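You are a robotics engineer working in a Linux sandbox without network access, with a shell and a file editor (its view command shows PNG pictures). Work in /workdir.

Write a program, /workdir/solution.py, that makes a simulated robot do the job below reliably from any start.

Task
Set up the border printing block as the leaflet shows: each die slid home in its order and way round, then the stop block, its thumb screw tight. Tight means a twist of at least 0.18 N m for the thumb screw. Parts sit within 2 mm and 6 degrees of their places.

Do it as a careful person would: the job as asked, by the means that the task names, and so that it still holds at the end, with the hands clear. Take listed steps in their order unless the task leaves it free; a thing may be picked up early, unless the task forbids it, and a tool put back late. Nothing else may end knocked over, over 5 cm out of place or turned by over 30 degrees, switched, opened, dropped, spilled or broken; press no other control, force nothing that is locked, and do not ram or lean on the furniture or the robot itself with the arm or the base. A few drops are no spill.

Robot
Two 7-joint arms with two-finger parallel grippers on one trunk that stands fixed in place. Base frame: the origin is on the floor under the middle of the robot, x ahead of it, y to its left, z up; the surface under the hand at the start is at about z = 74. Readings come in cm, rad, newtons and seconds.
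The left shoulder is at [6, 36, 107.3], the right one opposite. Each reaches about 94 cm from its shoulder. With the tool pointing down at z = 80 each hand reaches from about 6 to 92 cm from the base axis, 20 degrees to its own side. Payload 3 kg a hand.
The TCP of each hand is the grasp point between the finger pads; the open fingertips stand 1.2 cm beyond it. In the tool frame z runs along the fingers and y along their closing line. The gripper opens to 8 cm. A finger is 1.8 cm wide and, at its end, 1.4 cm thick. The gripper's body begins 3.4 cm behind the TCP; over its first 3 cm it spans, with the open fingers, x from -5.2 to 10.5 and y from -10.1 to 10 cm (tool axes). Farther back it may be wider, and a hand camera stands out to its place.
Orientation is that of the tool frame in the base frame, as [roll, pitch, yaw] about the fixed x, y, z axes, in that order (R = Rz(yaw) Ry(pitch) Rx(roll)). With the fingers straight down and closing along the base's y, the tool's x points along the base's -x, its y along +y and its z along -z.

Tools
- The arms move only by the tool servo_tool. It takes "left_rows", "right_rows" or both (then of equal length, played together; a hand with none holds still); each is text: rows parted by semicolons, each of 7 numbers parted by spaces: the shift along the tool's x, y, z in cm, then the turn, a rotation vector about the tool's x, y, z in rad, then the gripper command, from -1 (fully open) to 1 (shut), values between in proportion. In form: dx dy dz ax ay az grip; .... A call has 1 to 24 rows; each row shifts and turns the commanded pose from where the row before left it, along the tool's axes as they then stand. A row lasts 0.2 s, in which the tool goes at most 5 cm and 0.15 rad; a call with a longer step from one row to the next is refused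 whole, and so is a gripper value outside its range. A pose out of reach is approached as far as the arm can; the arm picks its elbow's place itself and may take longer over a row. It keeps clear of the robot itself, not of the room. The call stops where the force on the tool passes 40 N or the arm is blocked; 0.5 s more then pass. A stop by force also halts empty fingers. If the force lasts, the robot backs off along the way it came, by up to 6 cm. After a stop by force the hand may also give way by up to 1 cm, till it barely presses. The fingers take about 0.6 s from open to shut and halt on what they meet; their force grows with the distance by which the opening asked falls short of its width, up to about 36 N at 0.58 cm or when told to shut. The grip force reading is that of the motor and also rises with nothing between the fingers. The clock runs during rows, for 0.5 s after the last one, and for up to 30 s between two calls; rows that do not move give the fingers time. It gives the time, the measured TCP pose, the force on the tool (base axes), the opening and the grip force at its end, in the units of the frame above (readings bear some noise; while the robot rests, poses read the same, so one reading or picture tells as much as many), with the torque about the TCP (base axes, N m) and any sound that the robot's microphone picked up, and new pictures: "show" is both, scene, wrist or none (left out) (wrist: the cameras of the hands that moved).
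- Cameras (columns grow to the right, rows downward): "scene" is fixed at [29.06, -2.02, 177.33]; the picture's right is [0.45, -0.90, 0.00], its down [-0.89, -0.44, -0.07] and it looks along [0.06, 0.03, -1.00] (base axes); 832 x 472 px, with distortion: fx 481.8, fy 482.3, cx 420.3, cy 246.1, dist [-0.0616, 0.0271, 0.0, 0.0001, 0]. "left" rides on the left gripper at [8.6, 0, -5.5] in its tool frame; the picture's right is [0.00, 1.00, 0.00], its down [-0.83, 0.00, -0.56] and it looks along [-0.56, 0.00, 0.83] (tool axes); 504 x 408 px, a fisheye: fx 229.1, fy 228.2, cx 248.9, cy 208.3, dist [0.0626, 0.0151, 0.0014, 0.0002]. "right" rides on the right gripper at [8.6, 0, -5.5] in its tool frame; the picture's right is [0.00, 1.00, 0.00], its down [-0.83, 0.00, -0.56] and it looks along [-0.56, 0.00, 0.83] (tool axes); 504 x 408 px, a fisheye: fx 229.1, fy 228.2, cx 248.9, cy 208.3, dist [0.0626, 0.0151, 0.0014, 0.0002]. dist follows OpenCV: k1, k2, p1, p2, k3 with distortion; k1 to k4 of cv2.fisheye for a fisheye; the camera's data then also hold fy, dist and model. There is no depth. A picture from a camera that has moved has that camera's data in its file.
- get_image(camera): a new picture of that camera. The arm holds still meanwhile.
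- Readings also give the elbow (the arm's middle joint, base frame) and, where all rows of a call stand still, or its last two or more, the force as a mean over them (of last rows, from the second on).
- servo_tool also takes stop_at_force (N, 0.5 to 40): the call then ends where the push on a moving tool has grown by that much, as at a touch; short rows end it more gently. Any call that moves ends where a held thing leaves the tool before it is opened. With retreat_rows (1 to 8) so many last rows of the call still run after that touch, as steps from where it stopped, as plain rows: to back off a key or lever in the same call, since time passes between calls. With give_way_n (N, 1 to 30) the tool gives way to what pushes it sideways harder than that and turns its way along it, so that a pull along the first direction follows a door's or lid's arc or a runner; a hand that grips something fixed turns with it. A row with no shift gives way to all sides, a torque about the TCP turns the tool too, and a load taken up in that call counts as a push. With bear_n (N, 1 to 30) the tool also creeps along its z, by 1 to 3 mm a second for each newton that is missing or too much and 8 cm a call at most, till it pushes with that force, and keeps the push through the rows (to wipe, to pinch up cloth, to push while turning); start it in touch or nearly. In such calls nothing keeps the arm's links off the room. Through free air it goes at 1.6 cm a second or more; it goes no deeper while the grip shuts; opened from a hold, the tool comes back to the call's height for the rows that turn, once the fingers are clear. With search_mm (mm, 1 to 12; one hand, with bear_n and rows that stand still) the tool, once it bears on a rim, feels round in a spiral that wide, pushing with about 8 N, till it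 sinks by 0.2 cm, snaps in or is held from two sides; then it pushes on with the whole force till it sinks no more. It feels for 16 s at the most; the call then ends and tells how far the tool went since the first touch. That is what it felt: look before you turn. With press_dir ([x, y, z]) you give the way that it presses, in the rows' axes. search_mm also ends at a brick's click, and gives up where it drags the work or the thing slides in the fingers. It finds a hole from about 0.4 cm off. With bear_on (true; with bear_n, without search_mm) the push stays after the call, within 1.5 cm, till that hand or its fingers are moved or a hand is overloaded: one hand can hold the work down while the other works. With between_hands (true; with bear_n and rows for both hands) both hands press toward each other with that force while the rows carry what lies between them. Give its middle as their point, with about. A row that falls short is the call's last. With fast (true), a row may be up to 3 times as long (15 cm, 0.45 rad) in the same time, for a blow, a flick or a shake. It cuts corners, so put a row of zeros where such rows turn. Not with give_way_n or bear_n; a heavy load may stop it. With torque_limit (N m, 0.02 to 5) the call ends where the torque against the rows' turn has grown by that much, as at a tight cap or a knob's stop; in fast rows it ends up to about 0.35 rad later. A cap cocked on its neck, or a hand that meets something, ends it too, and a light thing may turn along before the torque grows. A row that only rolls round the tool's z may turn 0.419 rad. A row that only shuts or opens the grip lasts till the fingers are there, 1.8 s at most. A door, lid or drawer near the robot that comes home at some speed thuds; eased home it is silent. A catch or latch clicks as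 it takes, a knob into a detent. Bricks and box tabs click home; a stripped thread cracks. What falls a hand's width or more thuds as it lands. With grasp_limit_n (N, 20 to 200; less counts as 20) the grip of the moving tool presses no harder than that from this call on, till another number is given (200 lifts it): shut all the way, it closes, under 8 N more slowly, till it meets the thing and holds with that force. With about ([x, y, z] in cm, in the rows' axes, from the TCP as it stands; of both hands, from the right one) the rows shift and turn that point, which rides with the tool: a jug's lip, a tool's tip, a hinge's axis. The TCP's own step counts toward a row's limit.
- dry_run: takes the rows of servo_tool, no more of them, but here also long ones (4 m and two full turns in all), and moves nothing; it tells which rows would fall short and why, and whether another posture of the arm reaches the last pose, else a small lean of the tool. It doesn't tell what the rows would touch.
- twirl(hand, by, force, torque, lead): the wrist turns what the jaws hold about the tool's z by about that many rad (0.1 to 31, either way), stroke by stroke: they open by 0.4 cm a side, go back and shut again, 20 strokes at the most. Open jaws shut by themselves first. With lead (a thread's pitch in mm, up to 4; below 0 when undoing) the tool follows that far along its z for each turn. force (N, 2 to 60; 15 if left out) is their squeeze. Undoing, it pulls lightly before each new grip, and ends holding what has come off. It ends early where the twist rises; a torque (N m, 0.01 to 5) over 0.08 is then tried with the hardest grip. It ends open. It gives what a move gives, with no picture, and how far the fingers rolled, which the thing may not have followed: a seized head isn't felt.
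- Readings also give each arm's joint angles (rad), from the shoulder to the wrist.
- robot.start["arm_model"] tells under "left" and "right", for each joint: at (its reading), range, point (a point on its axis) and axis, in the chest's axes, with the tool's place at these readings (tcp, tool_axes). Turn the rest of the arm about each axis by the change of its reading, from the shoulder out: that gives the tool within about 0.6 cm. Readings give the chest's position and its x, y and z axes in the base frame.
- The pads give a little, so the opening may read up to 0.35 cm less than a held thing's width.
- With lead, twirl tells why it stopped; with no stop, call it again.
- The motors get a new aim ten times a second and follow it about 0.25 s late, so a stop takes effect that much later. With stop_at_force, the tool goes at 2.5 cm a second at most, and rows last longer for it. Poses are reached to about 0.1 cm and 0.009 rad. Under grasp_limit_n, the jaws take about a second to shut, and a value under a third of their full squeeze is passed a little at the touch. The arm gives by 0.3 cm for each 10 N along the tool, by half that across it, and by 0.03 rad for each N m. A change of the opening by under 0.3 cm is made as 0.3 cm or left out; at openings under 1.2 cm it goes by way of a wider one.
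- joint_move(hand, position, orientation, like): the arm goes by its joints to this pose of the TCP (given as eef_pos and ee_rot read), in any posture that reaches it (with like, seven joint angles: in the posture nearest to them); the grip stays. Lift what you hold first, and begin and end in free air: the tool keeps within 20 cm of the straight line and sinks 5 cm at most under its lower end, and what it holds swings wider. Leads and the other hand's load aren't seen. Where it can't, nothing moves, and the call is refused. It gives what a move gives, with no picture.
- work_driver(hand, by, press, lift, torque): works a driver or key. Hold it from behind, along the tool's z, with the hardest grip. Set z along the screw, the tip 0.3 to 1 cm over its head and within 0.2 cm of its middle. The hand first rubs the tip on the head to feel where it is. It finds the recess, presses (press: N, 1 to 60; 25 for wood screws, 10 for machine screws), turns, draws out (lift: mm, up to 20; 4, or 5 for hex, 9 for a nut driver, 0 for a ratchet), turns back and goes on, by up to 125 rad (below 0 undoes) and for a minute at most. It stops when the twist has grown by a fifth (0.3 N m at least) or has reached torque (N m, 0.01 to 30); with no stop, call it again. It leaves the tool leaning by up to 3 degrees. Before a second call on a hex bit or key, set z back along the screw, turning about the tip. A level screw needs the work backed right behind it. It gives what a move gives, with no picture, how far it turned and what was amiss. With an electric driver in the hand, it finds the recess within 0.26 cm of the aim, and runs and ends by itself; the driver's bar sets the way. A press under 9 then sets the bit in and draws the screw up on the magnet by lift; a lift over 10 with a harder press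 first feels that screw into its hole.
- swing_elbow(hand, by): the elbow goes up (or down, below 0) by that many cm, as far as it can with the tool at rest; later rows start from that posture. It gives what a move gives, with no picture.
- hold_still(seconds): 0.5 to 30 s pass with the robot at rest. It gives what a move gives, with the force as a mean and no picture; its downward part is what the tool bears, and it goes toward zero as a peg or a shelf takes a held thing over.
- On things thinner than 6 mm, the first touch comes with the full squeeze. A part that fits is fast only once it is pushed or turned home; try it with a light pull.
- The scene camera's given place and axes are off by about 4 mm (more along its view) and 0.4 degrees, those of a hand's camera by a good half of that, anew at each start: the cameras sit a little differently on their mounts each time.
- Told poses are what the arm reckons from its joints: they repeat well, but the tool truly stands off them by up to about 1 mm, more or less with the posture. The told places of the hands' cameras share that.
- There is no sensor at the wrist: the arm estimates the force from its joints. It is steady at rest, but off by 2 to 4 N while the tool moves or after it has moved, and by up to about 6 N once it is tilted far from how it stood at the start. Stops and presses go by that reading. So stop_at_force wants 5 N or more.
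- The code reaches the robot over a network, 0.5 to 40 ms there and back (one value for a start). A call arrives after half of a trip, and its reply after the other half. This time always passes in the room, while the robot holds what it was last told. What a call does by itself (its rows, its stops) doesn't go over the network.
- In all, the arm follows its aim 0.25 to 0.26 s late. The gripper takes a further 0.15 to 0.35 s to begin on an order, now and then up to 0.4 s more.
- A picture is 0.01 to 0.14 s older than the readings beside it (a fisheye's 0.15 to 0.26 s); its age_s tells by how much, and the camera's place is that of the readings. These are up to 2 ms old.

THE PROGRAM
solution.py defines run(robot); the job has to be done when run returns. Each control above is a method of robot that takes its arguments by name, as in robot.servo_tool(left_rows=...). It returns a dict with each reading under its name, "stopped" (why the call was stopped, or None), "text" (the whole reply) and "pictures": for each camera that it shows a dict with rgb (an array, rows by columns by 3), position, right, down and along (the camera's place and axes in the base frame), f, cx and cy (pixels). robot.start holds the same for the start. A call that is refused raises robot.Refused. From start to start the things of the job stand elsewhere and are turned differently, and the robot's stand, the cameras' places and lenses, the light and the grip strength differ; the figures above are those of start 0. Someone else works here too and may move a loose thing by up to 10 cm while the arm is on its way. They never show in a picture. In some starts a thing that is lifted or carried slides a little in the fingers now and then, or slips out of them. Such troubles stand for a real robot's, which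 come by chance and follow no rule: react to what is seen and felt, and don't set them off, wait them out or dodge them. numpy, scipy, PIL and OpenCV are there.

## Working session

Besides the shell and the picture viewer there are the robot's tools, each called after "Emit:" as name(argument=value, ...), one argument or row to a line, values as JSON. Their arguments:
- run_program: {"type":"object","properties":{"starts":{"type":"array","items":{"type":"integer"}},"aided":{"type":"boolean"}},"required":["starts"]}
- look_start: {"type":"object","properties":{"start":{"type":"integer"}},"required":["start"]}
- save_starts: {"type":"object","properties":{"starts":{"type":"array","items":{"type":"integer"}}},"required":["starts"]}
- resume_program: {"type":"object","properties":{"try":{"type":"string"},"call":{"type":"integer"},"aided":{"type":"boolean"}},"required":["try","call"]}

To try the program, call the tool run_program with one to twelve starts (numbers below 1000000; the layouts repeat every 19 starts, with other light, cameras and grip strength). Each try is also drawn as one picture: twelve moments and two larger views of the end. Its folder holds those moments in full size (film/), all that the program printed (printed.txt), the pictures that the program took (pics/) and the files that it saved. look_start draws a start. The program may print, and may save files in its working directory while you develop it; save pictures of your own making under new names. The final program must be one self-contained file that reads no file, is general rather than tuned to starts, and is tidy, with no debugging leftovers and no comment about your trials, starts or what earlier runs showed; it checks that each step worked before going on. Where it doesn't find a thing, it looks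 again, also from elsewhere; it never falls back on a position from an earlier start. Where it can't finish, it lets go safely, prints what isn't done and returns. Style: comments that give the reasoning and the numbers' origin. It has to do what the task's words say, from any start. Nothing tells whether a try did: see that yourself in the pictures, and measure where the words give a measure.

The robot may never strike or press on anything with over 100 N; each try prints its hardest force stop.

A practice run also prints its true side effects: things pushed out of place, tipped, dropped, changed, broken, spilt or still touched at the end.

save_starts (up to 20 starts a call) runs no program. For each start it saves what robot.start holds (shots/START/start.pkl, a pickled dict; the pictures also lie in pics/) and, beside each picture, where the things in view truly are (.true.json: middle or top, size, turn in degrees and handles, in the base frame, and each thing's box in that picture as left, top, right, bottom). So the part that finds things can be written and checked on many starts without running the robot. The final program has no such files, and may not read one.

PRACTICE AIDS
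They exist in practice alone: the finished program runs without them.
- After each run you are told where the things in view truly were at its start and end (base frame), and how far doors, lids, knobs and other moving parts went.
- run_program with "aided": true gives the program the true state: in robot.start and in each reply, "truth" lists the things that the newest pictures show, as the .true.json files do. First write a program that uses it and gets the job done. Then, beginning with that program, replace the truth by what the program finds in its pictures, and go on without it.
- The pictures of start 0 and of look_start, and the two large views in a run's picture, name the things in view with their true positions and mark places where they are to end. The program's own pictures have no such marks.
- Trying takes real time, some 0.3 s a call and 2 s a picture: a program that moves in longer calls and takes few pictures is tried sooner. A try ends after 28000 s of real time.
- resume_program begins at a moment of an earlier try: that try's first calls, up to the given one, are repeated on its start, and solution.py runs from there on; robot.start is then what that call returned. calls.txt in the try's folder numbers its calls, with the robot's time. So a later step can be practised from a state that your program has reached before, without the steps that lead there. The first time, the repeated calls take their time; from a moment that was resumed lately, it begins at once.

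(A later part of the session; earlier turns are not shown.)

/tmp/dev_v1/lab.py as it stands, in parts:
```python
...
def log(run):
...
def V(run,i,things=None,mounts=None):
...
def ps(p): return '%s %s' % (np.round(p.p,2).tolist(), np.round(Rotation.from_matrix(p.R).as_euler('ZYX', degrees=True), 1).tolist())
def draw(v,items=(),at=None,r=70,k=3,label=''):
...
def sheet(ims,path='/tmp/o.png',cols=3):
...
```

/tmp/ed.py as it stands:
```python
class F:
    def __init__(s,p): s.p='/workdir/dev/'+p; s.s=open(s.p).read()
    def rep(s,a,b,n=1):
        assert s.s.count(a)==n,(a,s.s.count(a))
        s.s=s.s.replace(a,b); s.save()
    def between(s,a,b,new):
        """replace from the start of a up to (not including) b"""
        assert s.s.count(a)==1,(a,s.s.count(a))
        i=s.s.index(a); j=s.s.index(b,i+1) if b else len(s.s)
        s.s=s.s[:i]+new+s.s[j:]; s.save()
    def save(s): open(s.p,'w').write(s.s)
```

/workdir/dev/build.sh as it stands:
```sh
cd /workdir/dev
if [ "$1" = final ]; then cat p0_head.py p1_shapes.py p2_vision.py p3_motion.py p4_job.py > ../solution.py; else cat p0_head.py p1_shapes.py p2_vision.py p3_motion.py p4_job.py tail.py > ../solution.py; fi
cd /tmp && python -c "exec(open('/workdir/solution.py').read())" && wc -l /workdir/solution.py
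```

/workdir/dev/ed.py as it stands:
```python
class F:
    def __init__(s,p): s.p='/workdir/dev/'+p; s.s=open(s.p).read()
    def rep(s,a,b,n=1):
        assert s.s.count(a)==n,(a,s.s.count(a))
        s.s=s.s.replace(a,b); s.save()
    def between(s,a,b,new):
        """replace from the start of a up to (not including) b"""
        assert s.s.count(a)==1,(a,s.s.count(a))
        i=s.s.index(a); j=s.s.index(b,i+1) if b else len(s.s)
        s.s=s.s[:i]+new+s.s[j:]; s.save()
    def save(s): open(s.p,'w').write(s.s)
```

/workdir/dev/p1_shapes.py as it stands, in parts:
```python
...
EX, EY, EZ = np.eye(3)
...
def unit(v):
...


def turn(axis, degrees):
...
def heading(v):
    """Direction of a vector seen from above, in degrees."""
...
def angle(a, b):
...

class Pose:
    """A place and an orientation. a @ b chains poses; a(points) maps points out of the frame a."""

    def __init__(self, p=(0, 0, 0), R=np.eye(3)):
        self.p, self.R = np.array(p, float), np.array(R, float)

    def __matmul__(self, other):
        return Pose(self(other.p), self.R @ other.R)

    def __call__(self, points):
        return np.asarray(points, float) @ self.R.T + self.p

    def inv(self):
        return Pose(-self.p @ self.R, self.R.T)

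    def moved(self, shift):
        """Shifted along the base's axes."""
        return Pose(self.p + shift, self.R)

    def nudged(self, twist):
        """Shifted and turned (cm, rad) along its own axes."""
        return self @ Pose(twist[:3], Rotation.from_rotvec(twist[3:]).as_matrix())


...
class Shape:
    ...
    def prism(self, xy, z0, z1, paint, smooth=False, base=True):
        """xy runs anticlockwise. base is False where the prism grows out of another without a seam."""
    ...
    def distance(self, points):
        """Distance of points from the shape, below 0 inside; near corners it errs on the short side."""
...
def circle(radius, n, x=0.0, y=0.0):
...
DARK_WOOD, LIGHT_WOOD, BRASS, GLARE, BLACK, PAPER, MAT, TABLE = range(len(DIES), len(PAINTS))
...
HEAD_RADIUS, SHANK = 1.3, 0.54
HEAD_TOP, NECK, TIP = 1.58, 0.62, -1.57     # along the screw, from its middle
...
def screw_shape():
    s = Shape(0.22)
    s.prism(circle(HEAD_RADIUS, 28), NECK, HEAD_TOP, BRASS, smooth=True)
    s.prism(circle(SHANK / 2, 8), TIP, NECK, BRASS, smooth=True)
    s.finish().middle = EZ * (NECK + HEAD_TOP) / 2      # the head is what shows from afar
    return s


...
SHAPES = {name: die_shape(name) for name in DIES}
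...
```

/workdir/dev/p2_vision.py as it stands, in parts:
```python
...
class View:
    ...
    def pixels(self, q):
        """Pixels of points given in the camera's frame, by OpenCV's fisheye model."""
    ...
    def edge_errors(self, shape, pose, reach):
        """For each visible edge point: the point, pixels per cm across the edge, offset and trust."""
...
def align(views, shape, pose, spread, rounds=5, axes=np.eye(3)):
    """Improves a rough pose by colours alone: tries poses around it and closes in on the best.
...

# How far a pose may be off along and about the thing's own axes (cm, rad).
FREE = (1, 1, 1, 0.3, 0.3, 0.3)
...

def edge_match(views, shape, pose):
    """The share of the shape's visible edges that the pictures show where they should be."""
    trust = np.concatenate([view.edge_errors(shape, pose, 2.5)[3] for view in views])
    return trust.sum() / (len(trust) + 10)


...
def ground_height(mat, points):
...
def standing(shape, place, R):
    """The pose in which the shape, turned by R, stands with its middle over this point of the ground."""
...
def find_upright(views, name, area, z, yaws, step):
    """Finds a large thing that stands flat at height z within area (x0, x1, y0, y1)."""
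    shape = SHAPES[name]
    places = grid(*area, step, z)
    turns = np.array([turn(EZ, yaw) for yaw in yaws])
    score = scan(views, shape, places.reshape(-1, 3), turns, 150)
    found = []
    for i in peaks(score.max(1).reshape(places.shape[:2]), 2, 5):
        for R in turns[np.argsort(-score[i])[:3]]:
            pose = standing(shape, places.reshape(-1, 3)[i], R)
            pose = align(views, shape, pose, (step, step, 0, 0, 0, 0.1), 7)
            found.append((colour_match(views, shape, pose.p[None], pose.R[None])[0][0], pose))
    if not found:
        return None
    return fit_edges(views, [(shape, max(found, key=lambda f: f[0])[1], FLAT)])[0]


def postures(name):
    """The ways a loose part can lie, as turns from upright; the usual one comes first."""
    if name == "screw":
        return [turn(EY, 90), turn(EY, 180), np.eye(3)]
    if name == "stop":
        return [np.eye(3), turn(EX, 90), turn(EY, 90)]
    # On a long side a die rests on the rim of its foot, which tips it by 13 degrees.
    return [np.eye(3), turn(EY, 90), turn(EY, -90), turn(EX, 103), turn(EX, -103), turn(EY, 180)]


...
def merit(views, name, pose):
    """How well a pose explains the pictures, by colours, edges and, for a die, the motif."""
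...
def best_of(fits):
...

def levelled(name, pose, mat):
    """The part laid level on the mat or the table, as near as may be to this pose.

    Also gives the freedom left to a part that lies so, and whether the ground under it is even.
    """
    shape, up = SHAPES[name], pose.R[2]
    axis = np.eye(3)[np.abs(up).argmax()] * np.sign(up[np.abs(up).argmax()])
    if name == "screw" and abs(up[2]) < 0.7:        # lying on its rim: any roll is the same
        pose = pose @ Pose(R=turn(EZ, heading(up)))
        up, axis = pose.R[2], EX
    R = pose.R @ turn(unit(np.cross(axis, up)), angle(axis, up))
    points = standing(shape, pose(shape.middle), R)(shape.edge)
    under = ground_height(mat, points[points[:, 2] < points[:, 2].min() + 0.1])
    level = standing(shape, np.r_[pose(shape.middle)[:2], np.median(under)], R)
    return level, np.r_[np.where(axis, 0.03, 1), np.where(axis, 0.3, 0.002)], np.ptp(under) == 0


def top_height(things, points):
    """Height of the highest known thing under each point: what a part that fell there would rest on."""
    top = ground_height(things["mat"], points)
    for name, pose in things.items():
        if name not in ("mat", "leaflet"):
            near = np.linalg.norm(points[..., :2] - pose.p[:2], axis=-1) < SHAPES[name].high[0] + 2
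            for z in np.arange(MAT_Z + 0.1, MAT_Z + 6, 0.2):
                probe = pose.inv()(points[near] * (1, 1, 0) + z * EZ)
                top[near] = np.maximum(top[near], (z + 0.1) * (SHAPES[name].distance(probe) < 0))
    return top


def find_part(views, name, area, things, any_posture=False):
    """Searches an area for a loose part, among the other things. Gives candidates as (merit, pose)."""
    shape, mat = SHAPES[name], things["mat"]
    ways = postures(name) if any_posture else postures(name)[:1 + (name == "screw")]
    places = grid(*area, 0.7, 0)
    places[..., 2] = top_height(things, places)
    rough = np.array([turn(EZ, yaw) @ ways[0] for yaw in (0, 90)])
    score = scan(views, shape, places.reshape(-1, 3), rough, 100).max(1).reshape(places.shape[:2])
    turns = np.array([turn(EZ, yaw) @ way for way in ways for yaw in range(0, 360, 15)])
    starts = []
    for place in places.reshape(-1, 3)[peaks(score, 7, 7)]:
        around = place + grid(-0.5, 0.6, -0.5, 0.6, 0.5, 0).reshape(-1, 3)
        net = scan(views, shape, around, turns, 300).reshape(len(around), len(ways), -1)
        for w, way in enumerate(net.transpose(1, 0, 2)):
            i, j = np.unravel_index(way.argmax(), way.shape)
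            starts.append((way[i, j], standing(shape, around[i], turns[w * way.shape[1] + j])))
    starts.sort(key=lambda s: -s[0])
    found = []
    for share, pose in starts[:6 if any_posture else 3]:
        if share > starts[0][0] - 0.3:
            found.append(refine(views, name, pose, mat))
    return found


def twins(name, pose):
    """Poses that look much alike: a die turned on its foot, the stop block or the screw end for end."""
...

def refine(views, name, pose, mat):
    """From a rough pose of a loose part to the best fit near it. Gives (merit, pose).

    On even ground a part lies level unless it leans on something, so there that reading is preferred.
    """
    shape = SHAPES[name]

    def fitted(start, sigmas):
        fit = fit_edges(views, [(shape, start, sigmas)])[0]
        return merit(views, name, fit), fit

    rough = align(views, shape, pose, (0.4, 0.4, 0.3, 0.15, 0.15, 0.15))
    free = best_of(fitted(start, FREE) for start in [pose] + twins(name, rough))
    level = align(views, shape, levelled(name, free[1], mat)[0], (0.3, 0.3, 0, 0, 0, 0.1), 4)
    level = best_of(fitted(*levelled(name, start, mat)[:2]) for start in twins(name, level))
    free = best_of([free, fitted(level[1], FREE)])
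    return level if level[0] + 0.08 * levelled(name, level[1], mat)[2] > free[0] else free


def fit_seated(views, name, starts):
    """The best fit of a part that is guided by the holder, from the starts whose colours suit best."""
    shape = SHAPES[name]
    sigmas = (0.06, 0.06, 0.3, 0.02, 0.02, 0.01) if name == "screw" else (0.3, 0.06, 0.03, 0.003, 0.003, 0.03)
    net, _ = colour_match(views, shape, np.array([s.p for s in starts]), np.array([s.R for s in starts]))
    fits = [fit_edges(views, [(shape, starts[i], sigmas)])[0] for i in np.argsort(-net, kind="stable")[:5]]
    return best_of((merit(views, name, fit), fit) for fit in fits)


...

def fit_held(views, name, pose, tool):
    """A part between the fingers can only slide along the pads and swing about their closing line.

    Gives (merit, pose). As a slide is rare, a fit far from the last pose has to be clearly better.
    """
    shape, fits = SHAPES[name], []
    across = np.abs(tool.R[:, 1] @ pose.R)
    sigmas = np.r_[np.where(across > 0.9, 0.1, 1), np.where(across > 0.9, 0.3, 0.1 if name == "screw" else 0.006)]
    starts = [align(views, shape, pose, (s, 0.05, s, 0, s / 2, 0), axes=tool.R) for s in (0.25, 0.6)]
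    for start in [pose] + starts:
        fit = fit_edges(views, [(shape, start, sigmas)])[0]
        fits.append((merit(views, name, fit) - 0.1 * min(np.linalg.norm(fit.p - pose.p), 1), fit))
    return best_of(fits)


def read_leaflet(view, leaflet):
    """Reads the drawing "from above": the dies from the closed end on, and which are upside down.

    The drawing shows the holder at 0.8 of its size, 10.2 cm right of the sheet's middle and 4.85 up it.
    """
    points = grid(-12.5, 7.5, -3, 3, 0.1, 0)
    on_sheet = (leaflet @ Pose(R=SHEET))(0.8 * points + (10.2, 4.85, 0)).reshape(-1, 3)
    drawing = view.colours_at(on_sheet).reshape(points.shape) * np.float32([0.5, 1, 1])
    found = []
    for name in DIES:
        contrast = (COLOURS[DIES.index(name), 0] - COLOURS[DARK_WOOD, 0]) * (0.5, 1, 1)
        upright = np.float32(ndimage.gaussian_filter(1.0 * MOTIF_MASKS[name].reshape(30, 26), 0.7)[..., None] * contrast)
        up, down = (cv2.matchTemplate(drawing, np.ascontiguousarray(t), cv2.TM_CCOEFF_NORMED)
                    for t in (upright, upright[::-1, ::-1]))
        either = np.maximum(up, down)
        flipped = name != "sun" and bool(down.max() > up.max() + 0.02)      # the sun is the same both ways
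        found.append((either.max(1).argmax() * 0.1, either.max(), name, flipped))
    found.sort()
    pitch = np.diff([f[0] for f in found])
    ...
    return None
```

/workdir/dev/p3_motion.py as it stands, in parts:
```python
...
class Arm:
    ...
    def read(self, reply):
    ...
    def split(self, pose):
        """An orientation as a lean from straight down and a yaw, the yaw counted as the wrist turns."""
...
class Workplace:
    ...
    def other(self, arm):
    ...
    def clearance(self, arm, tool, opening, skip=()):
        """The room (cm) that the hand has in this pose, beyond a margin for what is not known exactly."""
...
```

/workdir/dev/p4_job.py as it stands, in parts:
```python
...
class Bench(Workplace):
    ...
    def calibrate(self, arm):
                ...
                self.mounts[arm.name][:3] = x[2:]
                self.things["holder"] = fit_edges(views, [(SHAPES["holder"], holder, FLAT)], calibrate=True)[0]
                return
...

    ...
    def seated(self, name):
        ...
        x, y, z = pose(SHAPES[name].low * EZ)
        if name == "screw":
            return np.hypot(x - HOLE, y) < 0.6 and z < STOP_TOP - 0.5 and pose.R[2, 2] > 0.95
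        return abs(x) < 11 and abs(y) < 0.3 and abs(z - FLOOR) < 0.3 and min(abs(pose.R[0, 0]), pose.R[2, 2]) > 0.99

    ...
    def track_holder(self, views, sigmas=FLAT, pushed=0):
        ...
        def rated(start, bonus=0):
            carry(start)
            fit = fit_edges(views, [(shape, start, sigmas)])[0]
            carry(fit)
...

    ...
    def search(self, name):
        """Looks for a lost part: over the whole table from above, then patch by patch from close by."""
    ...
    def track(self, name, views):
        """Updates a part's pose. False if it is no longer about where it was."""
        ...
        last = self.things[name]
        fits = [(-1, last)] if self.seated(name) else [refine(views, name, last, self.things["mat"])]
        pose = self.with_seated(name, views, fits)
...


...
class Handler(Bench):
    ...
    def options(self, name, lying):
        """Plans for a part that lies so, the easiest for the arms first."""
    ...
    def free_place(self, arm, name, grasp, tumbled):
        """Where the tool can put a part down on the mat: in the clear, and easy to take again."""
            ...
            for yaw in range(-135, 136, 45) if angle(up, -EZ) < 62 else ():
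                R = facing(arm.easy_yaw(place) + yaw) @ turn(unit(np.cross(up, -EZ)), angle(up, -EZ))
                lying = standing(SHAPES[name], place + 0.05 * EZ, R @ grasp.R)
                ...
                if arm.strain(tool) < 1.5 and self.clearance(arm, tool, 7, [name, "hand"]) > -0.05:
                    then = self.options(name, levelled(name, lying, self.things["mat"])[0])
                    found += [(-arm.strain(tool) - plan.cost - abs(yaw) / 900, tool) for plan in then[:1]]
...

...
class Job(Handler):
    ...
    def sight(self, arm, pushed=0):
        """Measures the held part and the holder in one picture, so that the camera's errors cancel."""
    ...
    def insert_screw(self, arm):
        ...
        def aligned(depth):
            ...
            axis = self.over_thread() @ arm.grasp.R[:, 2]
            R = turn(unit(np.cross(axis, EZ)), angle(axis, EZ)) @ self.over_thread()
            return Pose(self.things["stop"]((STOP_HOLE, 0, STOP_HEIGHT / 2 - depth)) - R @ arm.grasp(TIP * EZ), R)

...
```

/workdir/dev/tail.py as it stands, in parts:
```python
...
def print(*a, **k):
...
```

```bash
cd /workdir/dev; cp -r /workdir/dev /tmp/dev_bak_011; cat > /tmp/e.py <<'E'
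exec(open('/workdir/dev/ed.py').read())
f=F('p1_shapes.py')
f.rep('''    s.prism(circle(HEAD_RADIUS, 28), NECK, HEAD_TOP, BRASS, smooth=True)
''','''    s.prism(circle(HEAD_RADIUS - 0.02, 28), NECK, HEAD_TOP, BRASS, smooth=True)     # the knurl's mean outline
''')
f=F('p2_vision.py')
f.between('# How far a pose may be off along and about the thing','def edge_match','''# How far a pose may be off along and about the base's axes (cm, rad).
FREE = (1, 1, 1, 0.3, 0.3, 0.3)
FLAT = (1, 1, 0.02, 0.002, 0.002, 0.3)
LEANING = (1, 1, 0.05, 0.3, 0.3, 0.3)


def fit_edges(views, shape, start, sigmas, axes=np.eye(3), calibrate=False):
    """Improves a pose by least squares on the edges, with a reach that shrinks from 5 pixels.

    sigmas: how far start may be off along and about the given axes. Each picture may be off by a little
    too, as the arm's told poses are. With calibrate, the camera's seat on the hand is found as well (the
    task gives about 2.5 mm and 0.25 degrees for it).
    """
    def pose():
        return Pose(start.p + axes @ x[0, :3], Rotation.from_rotvec(axes @ x[0, 3:]).as_matrix() @ start.R)

    hand, mounts = views[0].hand, views[0].mounts
    sigma = np.concatenate([sigmas, [0.25] * 3 + [0.004] * 3] + [[0.04] * 3 + [0.001] * 3] * len(views))
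    x = np.zeros((2 + len(views), 6))       # the shape, the camera's seat, and each picture
    x[1] = mounts[hand]
    for reach in (5, 4, 3, 2, 2, 1.5):
        H, b = np.diag(sigma ** -2), -x.ravel() * sigma ** -2
        for i, view in enumerate(views):
            told = view.told
            view.told = told.nudged(x[2 + i])
            camera = view.camera
            points, G, offset, trust = view.edge_errors(shape, pose(), reach)
            view.told = told
            A = np.zeros((len(points), len(x), 6))
            A[:, 0] = np.c_[G @ axes, np.cross(points - pose().p, G) @ axes]
            A[:, 2 + i] = -np.c_[G @ camera.R, np.cross(points - camera.p, G) @ camera.R]
            A[:, 1] = A[:, 2 + i] * calibrate
            A, weight = A.reshape(len(points), x.size), trust / 0.6 ** 2        # edges to 0.6 pixels
            H += A.T @ (A * weight[:, None])
            b += A.T @ (weight * offset)
        x += np.linalg.solve(H, b).reshape(x.shape)
        if calibrate:
            mounts[hand] = x[1].copy()
    return pose()


''')
f.rep('''    return fit_edges(views, [(shape, max(found, key=lambda f: f[0])[1], FLAT)])[0]
''','''    return fit_edges(views, shape, best_of(found)[1], FLAT)
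''')
f.rep('''    if name == "screw":
        return [turn(EY, 90), turn(EY, 180), np.eye(3)]
''','''    if name == "screw":     # on the rim of its head, on its head, on its tip, or on both rim and tip
        return [turn(EY, 90), turn(EY, 180), np.eye(3), turn(EY, 65)]
''')
f.rep('''        return [np.eye(3), turn(EX, 90), turn(EY, 90)]
''','''        return [np.eye(3), turn(EX, 90), turn(EY, 90), turn(EX, -90), turn(EY, -90), turn(EX, 180)]
''')
f.between('def levelled(','def top_height','''def toward(a, b):
    """The shortest turn that takes the direction a to b."""
    return turn(unit(np.cross(a, b)), angle(a, b))


def levelled(name, pose, mat, eye=None):
    """The part laid on the mat or the table in the posture nearest to this pose.

    One picture tells little of the distance, so with an eye the part stays on that line of sight.
    """
    shape, middle = SHAPES[name], pose(SHAPES[name].middle)
    if name == "screw":     # any roll is the same
        pose = pose @ Pose(R=turn(EZ, heading(pose.R[2]) + 180))
    R = toward(pose.R @ max((way[2] for way in postures(name)), key=lambda up: up @ pose.R[2]), EZ) @ pose.R
    for _ in range(2):
        points = standing(shape, middle, R)(shape.edge)
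        ground = np.median(ground_height(mat, points[points[:, 2] < points[:, 2].min() + 0.1]))
        level = standing(shape, np.r_[middle[:2], ground], R)
        if eye is not None:
            middle = at_height(eye, middle, level(shape.middle)[2])
    return standing(shape, np.r_[middle[:2], ground], R)


def at_height(eye, point, z):
    """Where the line of sight through a point has the height z."""
    return eye + (point - eye) * (eye[2] - z) / max(eye[2] - point[2], 1)


def gaps(name, pose, things):
    """How far a part in this pose is above the ground, and how far from the nearest other thing."""
    points = pose(SHAPES[name].edge)
    others = [SHAPES[n].distance(other.inv()(points)).min() for n, other in things.items() if n not in (name, "mat")]
    return (points[:, 2] - ground_height(things["mat"], points)).min(), min(others, default=np.inf)


''')
f.rep('''    shape, mat = SHAPES[name], things["mat"]
    ways = postures(name) if any_posture''','''    shape = SHAPES[name]
    ways = postures(name) if any_posture''')
f.rep('found.append(refine(views, name, pose, mat))','found.append(refine(views, name, pose, things))')
f.between('def refine(','def fit_seated','''def refine(views, name, pose, things):
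    """From a rough pose of a loose part to the best fit near it. Gives (merit, pose).

    A part at rest touches what bears it. On even ground with nothing to lean on it lies in one of its
    postures, so there another reading has to be far better to be believed.
    """
    shape, mat, eye = SHAPES[name], things["mat"], views[-1].camera.p

    def fitted(start, sigmas):
        fit = fit_edges(views, shape, start, sigmas)
        return merit(views, name, fit) - 0.4 * np.clip(abs(min(gaps(name, fit, things))) - 0.15, 0, 0.5), fit

    def grounded(fit):
        middle = fit(shape.middle)
        return fit.moved(at_height(eye, middle, middle[2] - min(gaps(name, fit, things))) - middle)

    rough = align(views, shape, pose, (0.4, 0.4, 0.3, 0.15, 0.15, 0.15))
    free = best_of(fitted(start, FREE) for start in [pose] + twins(name, rough))
    level = align(views, shape, levelled(name, free[1], mat, eye), (0.3, 0.3, 0, 0, 0, 0.1), 4)
    level = best_of(fitted(levelled(name, start, mat, eye), FLAT) for start in [pose] + twins(name, level))
    free = best_of([free, fitted(level[1], FREE), fitted(grounded(free[1]), LEANING)])
    around = np.vstack([fit(1.2 * shape.edge - 0.2 * shape.middle) for _, fit in (level, free)])
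    in_the_open = np.ptp(ground_height(mat, around)) == 0 and gaps(name, free[1], things)[1] > 0.4
    return level if level[0] + (0.25 if in_the_open else 0.03) > free[0] else free


''')
f.rep('''    fits = [fit_edges(views, [(shape, starts[i], sigmas)])[0] for i in np.argsort(-net, kind="stable")[:5]]
''','''    fits = [fit_edges(views, shape, starts[i], sigmas, starts[i].R) for i in np.argsort(-net, kind="stable")[:5]]
''')
f.between('def fit_held(','def read_leaflet','''def fit_held(views, name, pose, tool):
    """A part between the fingers can only slide along the pads and swing about their closing line.

    Gives (merit, pose). As a slide is rare, a fit far from the last pose has to be clearly better.
    """
    shape, closing, fits = SHAPES[name], tool.R[:, 1], []
    if name == "screw" and abs(closing @ pose.R[:, 2]) < 0.7:
        square = unit(closing @ pose.R * (1, 1, 0))
    else:
        square = max((*np.eye(3), *-np.eye(3)), key=lambda axis: closing @ pose.R @ axis)
    pose = Pose(pose.p - closing * ((pose.p - tool.p) @ closing), toward(pose.R @ square, closing) @ pose.R)
    play = 0.03 if name == "screw" else 0.006       # the pads lie flat on all but the round screw
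    starts = [align(views, shape, pose, (s, 0.05, s, 0, s / 2, 0), axes=tool.R) for s in (0.25, 0.6)]
    for start in [pose] + starts:
        fit = fit_edges(views, shape, start, (1, 0.1, 1, play, 0.3, play), tool.R)
        fits.append((merit(views, name, fit) - 0.1 * min(np.linalg.norm(fit.p - pose.p), 1), fit))
    return best_of(fits)


''')
f=F('p4_job.py')
f.rep('fit_edges(views, [(SHAPES["holder"], holder, FLAT)], calibrate=True)[0]','fit_edges(views, SHAPES["holder"], holder, FLAT, calibrate=True)')
f.rep('fit_edges(views, [(shape, start, sigmas)])[0]','fit_edges(views, shape, start, sigmas)')
f.rep('refine(views, name, last, self.things["mat"])','refine(views, name, last, self.things)')
f.rep('levelled(name, lying, self.things["mat"])[0]','levelled(name, lying, self.things["mat"])')
f.rep('turn(unit(np.cross(up, -EZ)), angle(up, -EZ))','toward(up, -EZ)')
f.rep('turn(unit(np.cross(axis, EZ)), angle(axis, EZ))','toward(axis, EZ)')
# move toward to the geometry section
f=F('p2_vision.py')
t='''def toward(a, b):
    """The shortest turn that takes the direction a to b."""
    return turn(unit(np.cross(a, b)), angle(a, b))


'''
f.rep(t,'')
f=F('p1_shapes.py')
f.rep('class Pose:',t+'class Pose:')
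f=F('p3_motion.py')
E
python /tmp/e.py; grep -n "fit_edges\|levelled" p*.py | cut -c1-150
cat > /workdir/dev/t9.py <<'E'
"""refine from logged priors, on single approach views, against the truth"""
import sys
exec(open('/workdir/dev/lab.py').read())
import re
bad=0;n=0
for run in sys.argv[1:]:
    L=log(run)
    for line in open('/workdir/runs/%s/dev.txt'%run):
        m=re.search(r'track v(\d+) (\w+) (\w+) ',line)
        if not m: continue
        i,name=int(m[1]),m[3]
        e=L[i]
        if 'inspect' in e['by'] or name not in e['things'] or name not in e['truth']: continue
        v=V(run,i); t=e['truth'][name]
        last=v.things[name]
        if np.linalg.norm(last(SHAPES[name].middle*(name!='screw'))-t['centre'])>2: continue
        s,p=refine([v],name,last,v.things)
        err=p(SHAPES[name].middle*(name!='screw'))-t['centre']; tilt=angle(p.R[:,2],EZ)
        n+=1
        if np.abs(err).max()>0.25 or abs(tilt-t['tilt'])>4:
            bad+=1; print(run,i,name,e['by'][:18],err.round(2),'tilt %.0f/%d'%(tilt,t['tilt']),'m %.2f'%s,'prior tilt %.0f'%angle(last.R[:,2],EZ), t['centre'])
print(n,bad)
E
(python t9.py 011_start0 011_start3 011_start5 & python t9.py 011_start13 011_start21 011_start8; wait)
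```

```text
p2_vision.py:258:def fit_edges(views, shape, start, sigmas, axes=np.eye(3), calibrate=False):
p2_vision.py:353:    return fit_edges(views, shape, best_of(found)[1], FLAT)
p2_vision.py:400:def levelled(name, pose, mat, eye=None):
p2_vision.py:485:        fit = fit_edges(views, shape, start, sigmas)
p2_vision.py:494:    level = align(views, shape, levelled(name, free[1], mat, eye), (0.3, 0.3, 0, 0, 0, 0.1), 4)
p2_vision.py:495:    level = best_of(fitted(levelled(name, start, mat, eye), FLAT) for start in [pose] + twins(name, level))
p2_vision.py:507:    fits = [fit_edges(views, shape, starts[i], sigmas, starts[i].R) for i in np.argsort(-net, kind="stable")[:5]]
p2_vision.py:532:        fit = fit_edges(views, shape, start, (1, 0.1, 1, play, 0.3, play), tool.R)
p4_job.py:76:                self.things["holder"] = fit_edges(views, SHAPES["holder"], holder, FLAT, calibrate=True)
p4_job.py:139:            fit = fit_edges(views, shape, start, sigmas)
p4_job.py:331:                    then = self.options(name, levelled(name, lying, self.things["mat"]))
011_start13 83 screw tighten<fit_screw [0.05 0.29 1.74] tilt 173/0 m 0.76 prior tilt 0 [64.9, -3.5, 77.7]
011_start8 82 screw tighten<fit_screw [0.05 0.29 1.76] tilt 173/0 m 0.73 prior tilt 1 [64.6, -12.3, 77.7]
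58 2
011_start0 79 screw tighten<fit_screw [0.05 0.21 1.8 ] tilt 169/0 m 0.74 prior tilt 0 [49.5, -7.4, 77.7]
011_start0 82 screw tighten<fit_screw [-0.07 -0.23  2.26] tilt 178/0 m 0.76 prior tilt 1 [49.4, -7.4, 77.1]
011_start3 19 lotus look_at<approach [-0.22 -0.26  0.36] tilt 3/0 m 1.07 prior tilt 0 [49.6, -12.2, 77.6]
011_start3 40 elephant approach<fit_die [-0.14 -0.18  0.27] tilt 2/0 m 1.01 prior tilt 0 [49.5, -11.9, 77.6]
011_start5 42 elephant approach<fit_die [-0.04 -0.14  0.06] tilt 4/0 m 1.15 prior tilt 0 [49.5, 9.0, 77.6]
57 5
```

```bash
cd /workdir/dev; cat >> lab.py <<'E'
class FakeRobot:
    Refused=RuntimeError
    def __init__(s,e):
        s.start={}
        for h,(p,R,w) in zip(('left','right'),e['tools']):
            s.start.update({h+'_eef_pos':p,h+'_ee_rot':Rotation.from_matrix(R).as_euler('xyz'),h+'_width':w})
    def dry_run(s,**k): return {}
def job(run,i):
    v=V(run,i); j=Job(FakeRobot(v.e)); j.things=v.things; j.mounts=v.mounts
    for slot,name in enumerate(DIES): j.places[name]=Pose((END_WALL+(slot+0.5)*DIE_LENGTH,0,FLOOR))
    j.places["stop"] = Pose((STOP_PLACE, 0, FLOOR + STOP_HEIGHT / 2)); j.places["screw"] = Pose((HOLE, 0, SCREW_SEAT))
    j.park=lambda arm:None
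    return j,v
def err(v,name,p): return np.round(p(SHAPES[name].middle*(name!='screw'))-v.e['truth'][name]['centre'],2).tolist(), round(angle(p.R[:,2],EZ)), v.e['truth'][name]['tilt']
E
cat > /tmp/a.py <<'E'
exec(open('/workdir/dev/lab.py').read())
j,v=job('011_start13',74)
print(j.track('screw',[v]), err(v,'screw',j.things['screw']))
j,v=job('011_start5',58)
print(j.track('sun',[v]), err(v,'sun',j.things['sun']), ps(j.things['sun']), ps(j.things['holder']))
name='sun'
for plan in j.options(name,j.things[name]):
    arm, tool = plan.arm, plan.part @ plan.grasp.tool
    hover = tool @ Pose(-HOVER * EZ)
    if angle(tool.R[:, 2], -EZ) > 58: continue
    c=[round(min(j.clearance(arm, p, w, [name, "hand"]) for p in (tool, hover)),2) for w in (plan.grasp.width + 2.4, plan.grasp.width + 1.2)]
    fp=j.free_place(arm, name, plan.grasp.tool.inv(), bool(plan.part.R[2, 2] < -0.5)) if max(c)>0 else '-'
    print(arm.name,round(plan.cost,1),plan.grasp.width,np.round(tool.R[:,2],2),np.round(tool.R[:,1],1),c,fp if fp in (None,'-') else 'ok')
sheet([draw(v,[('sun',j.things['sun'])],at=j.things['sun'].p,r=110,k=2)],cols=1)
E
python /tmp/a.py | cut -c1-200 | head -30
```

```text
False ([-0.03, 0.0, -0.03], 180, 180)
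True ([0.02, -0.05, -0.01], 90, 90) [54.93, 17.2, 76.39] [7.4, 90.0, -87.1] [49.51, 11.93, 74.81] [-89.7, -0.0, -0.0]
left 6.0 2.78 [ 0.  0. -1.] [1.  0.1 0. ] [np.float64(-0.76), np.float64(-0.43)] -
left 6.0 2.78 [ 0.  0. -1.] [1.  0.1 0. ] [np.float64(-0.76), np.float64(-0.43)] -
left 7.2 2.78 [ 0.02 -0.26 -0.97] [1.  0.1 0. ] [np.float64(-0.88), np.float64(-0.69)] -
left 7.2 2.78 [-0.02  0.26 -0.97] [1.  0.1 0. ] [np.float64(-0.74), np.float64(-0.68)] -
left 7.2 2.78 [-0.02  0.26 -0.97] [1.  0.1 0. ] [np.float64(-0.74), np.float64(-0.68)] -
left 7.2 2.78 [ 0.02 -0.26 -0.97] [1.  0.1 0. ] [np.float64(-0.88), np.float64(-0.69)] -
left 7.6 2.78 [ 0.  0. -1.] [-1.  -0.1 -0. ] [np.float64(-0.76), np.float64(-0.43)] -
left 7.6 2.78 [ 0.  0. -1.] [-1.  -0.1 -0. ] [np.float64(-0.76), np.float64(-0.43)] -
right 7.7 2.78 [ 0.  0. -1.] [-1.  -0.1 -0. ] [np.float64(-0.76), np.float64(-0.43)] -
right 7.7 2.78 [ 0.  0. -1.] [-1.  -0.1 -0. ] [np.float64(-0.76), np.float64(-0.43)] -
right 8.3 2.78 [-0.02  0.26 -0.97] [-1.  -0.1 -0. ] [np.float64(-0.74), np.float64(-0.68)] -
right 8.3 2.78 [-0.02  0.26 -0.97] [-1.  -0.1 -0. ] [np.float64(-0.74), np.float64(-0.68)] -
left 8.5 2.78 [ 0.04 -0.5  -0.87] [1.  0.1 0. ] [np.float64(-1.13), np.float64(-1.13)] -
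left 8.5 2.78 [-0.04  0.5  -0.87] [1.  0.1 0. ] [np.float64(-1.16), np.float64(-1.16)] -
left 8.5 2.78 [-0.04  0.5  -0.87] [1.  0.1 0. ] [np.float64(-1.16), np.float64(-1.16)] -
left 8.5 2.78 [ 0.04 -0.5  -0.87] [1.  0.1 0. ] [np.float64(-1.13), np.float64(-1.13)] -
left 8.9 2.78 [ 0.02 -0.26 -0.97] [-1.  -0.1 -0. ] [np.float64(-0.88), np.float64(-0.69)] -
left 8.9 2.78 [ 0.02 -0.26 -0.97] [-1.  -0.1 -0. ] [np.float64(-0.88), np.float64(-0.69)] -
left 8.9 2.78 [-0.02  0.26 -0.97] [-1.  -0.1 -0. ] [np.float64(-0.74), np.float64(-0.68)] -
left 8.9 2.78 [-0.02  0.26 -0.97] [-1.  -0.1 -0. ] [np.float64(-0.74), np.float64(-0.68)] -
right 9.5 2.78 [-0.04  0.5  -0.87] [-1.  -0.1 -0. ] [np.float64(-0.82), np.float64(-0.86)] -
right 9.5 2.78 [-0.04  0.5  -0.87] [-1.  -0.1 -0. ] [np.float64(-0.82), np.float64(-0.86)] -
right 9.6 2.78 [ 0.02 -0.26 -0.97] [-1.  -0.1 -0. ] [np.float64(-0.88), np.float64(-0.69)] -
right 9.6 2.78 [ 0.02 -0.26 -0.97] [-1.  -0.1 -0. ] [np.float64(-0.88), np.float64(-0.69)] -
left 9.8 2.78 [ 0.06 -0.7  -0.71] [1.  0.1 0. ] [np.float64(-3.12), np.float64(-3.12)] -
left 9.8 2.78 [-0.06  0.7  -0.71] [1.  0.1 0. ] [np.float64(-1.15), np.float64(-0.93)] -
left 9.8 2.78 [-0.06  0.7  -0.71] [1.  0.1 0. ] [np.float64(-1.15), np.float64(-0.93)] -
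left 9.8 2.78 [ 0.06 -0.7  -0.71] [1.  0.1 0. ] [np.float64(-3.12), np.float64(-3.12)] -
```

View /tmp/o.png

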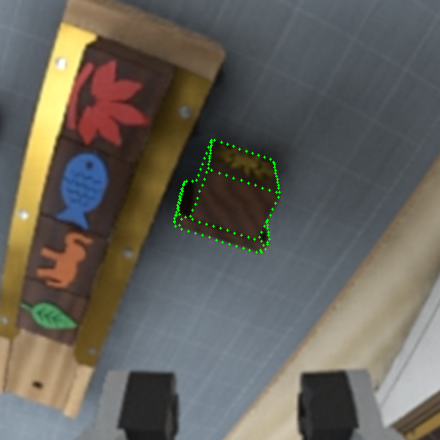

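```bash
cd /workdir/runs; cat 011_start*/dev.txt 010_*/dev.txt | grep track_holder | awk '{for(i=1;i<=NF;i++) if($i=="c"){printf "%.2f %s %s\n", 0.6*$(i+1)+$(i+3), $(i+1), $(i+3)}}' | sort -n | head -12 | tr '\n' ';'; echo; cat 011_start*/dev.txt 010_*/dev.txt | grep check_grasp | awk '{for(i=1;i<=NF;i++) if($i=="m"){printf "%s %s %s\n", $(i+1), $(i+3), $(i+4)}}' | sort -n | head -14 | tr '\n' ';'; echo; grep -B3 -A3 "holder is not where" 011_start{0,8,13,5,3}/dev.txt | cut -c1-200 | head -20; grep -B6 "drags the holder" 011_start*/dev.txt | cut -c1-200
```

```text
0.44 0.11 0.37;0.44 0.31 0.25;0.45 0.34 0.25;0.49 0.35 0.28;0.50 0.49 0.21;0.51 0.36 0.29;0.52 0.55 0.19;0.54 0.41 0.29;0.55 0.45 0.28;0.55 0.53 0.23;0.56 0.20 0.44;0.56 0.44 0.30;
0.36 0.25 stop;0.41 0.17 (0.4s);0.41 0.17 (0.5s);0.42 0.35 stop;0.45 0.37 stop;0.47 0.33 stop;0.48 0.24 (0.4s);0.48 0.29 stop;0.49 0.25 screw;0.49 0.35 stop;0.50 0.26 screw;0.53 0.29 stop;0.53 0.36 (0.4s);0.53 0.37 stop;
011_start0/dev.txt-[277 481] check_grasp v61 [-0.17, 0.04, 0.82] [-0.2, 14.4, 179.7] m 0.63 e 0.36 stop ERR [-0.06, -0.2, 0.08] yaw -90.0 tilt 1 (0.5s)
011_start0/dev.txt-[277 481] track_holder v61 holder [49.77, 1.64, 74.8] [-89.9, -0.0, 0.0] ERR [-0.03, -0.03, -0.01] yaw -90.0 tilt 0 c 0.64 e 0.33 (0.2s)
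011_start0/dev.txt-[279 484] check_grasp v62 [-0.15, 0.04, 0.84] [-0.4, 14.4, 179.7] m 0.59 e 0.35 stop ERR [-0.04, -0.14, 0.01] yaw -90.0 tilt 1 (0.4s)
011_start0/dev.txt:[279 484] PRINT Trying again: the holder is not where it was
011_start0/dev.txt-[285 497] STOPPED servo_tool stopped in row 11 (right hand): the force on the tool changed by as much as was asked; the [[-0.3, 0.4, 0.0], 5.53, [-1.1, 0.0, 1.5], 3.73]
011_start0/dev.txt-[287 501] put_down  (0.1s)
011_start0/dev.txt-[287 501] recover  (0.1s)
011_start5/dev.txt-[163 300] check_grasp v38 [0.2, -0.01, 2.53] [-0.1, 2.3, -180.0] m 1.06 e 0.27 elephant ERR [0.01, -0.04, -0.02] yaw -90.0 tilt 0 (0.5s)
011_start5/dev.txt-[163 300] track_holder v38 holder [49.41, 6.27, 74.8] [-90.5, -0.0, -0.0] ERR [0.01, 0.1, -0.01] yaw -90.0 tilt 0 c 0.69 e 0.32 (0.2s)
011_start5/dev.txt-[167 308] check_grasp v39 [0.24, 0.0, 2.55] [-0.1, 2.9, -179.9] m 1.05 e 0.27 elephant ERR [-0.02, -0.01, 0.01] yaw -90.0 tilt 0 (0.7s)
011_start5/dev.txt-[167 308] track_holder v39 holder [49.41, 6.24, 74.81] [-90.4, 0.0, 0.0] ERR [0.01, 0.06, 0.0] yaw -90.0 tilt 0 c 0.82 e 0.30 (0.9s)
011_start5/dev.txt-[171 318] check_grasp v40 [0.2, 0.0, 2.49] [-0.1, 1.1, -179.9] m 1.02 e 0.25 elephant ERR [0.03, -0.06, 0.05] yaw -90.0 tilt 0 (0.6s)
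011_start5/dev.txt-[171 318] track_holder v40 holder [49.44, 11.31, 74.82] [-89.6, -0.1, -0.0] ERR [-0.06, -0.07, 0.01] yaw -90.0 tilt 0 c 0.71 e 0.31 (1.4s)
011_start5/dev.txt:[171 318] PRINT Trying again: the elephant drags the holder along
```

```bash
cd /workdir; cat > solution.py <<'E'
def run(robot):
    for force, torque in ((30, 0.3), (60, 0.3), (30, 0.24), (15, 0.3)):
        r = robot.twirl(hand="right", by=5, force=force, torque=torque, lead=1.0)
        print(force, torque, r.get("clock"), r["stopped"], [l for l in r["text"].split("\n") if "roll" in l or "sound" in l or "twist" in l], r["right_eef_pos"])
E
```

```text
(no output)
```

Emit:
resume_program(
  try="011_start13",
  call=415,
)

```text
start 13: the program ran to its end; ended at 973 s after 4 calls; force stops 0; side effects: bb holder is still touched; picture: runs/013_start13/film.png
truly, at the start (base frame, cm): lotus die middle [53.8, -20.1, 76.2], turned 175.0 degrees; fish die middle [71.5, 6.1, 76.2], turned 63.0 degrees; elephant die middle [56.4, -14.4, 76.2], turned -16.0 degrees; leaf die middle [52.0, -4.9, 76.2], turned 162.0 degrees; sun die middle [52.3, 6.3, 76.2], turned -132.0 degrees; stop block middle [58.3, -29.0, 75.3], turned 8.0 degrees; thumb screw middle [41.8, 14.3, 75.6], turned -151.0 degrees; screw rest middle [54.5, 34.0, 75.7], turned -90.0 degrees; die holder middle [64.5, 6.0, 76.0], turned -90.0 degrees; grey project board middle [61.5, 6.0, 74.4], turned -90.0 degrees
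truly, at the end (base frame, cm): lotus die middle [64.9, 15.2, 77.6], turned -91.0 degrees; fish die middle [64.8, 12.0, 77.6], turned -90.0 degrees; elephant die middle [64.8, 8.8, 77.6], turned -90.0 degrees; leaf die middle [64.8, 5.6, 77.6], turned -90.0 degrees; sun die middle [64.8, 2.4, 77.6], turned -90.0 degrees; stop block middle [64.8, -2.1, 76.9], turned -90.0 degrees; thumb screw middle [64.8, -3.5, 77.1], turned 59.0 degrees; die holder middle [64.8, 6.3, 76.0], turned -90.0 degrees; grey project board middle [61.5, 6.0, 74.4], turned -90.0 degrees; screw rest middle [54.5, 34.0, 75.7], turned -90.0 degrees; printing block leaflet middle [95.0, -0.3, 87.3], turned -99.0 degrees
30 0.3 934.0 the twist at the wrist rose to the torque asked for ['fingers rolled: 1.833', 'stopped: the twist at the wrist rose to the torque asked for'] [64.8, -3.52, 79.02]
60 0.3 947.9 the twist at the wrist rose to the torque asked for ['fingers rolled: 0.367', 'stopped: the twist at the wrist rose to the torque asked for'] [64.76, -3.49, 79.02]
30 0.24 959.6 the twist at the wrist rose to the torque asked for ['fingers rolled: 0.035', 'stopped: the twist at the wrist rose to the torque asked for'] [64.67, -3.48, 79.02]
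15 0.3 972.6 the twist at the wrist rose to the torque asked for ['fingers rolled: 0.297', 'stopped: the twist at the wrist rose to the torque asked for'] [64.74, -3.48, 79.04]
```

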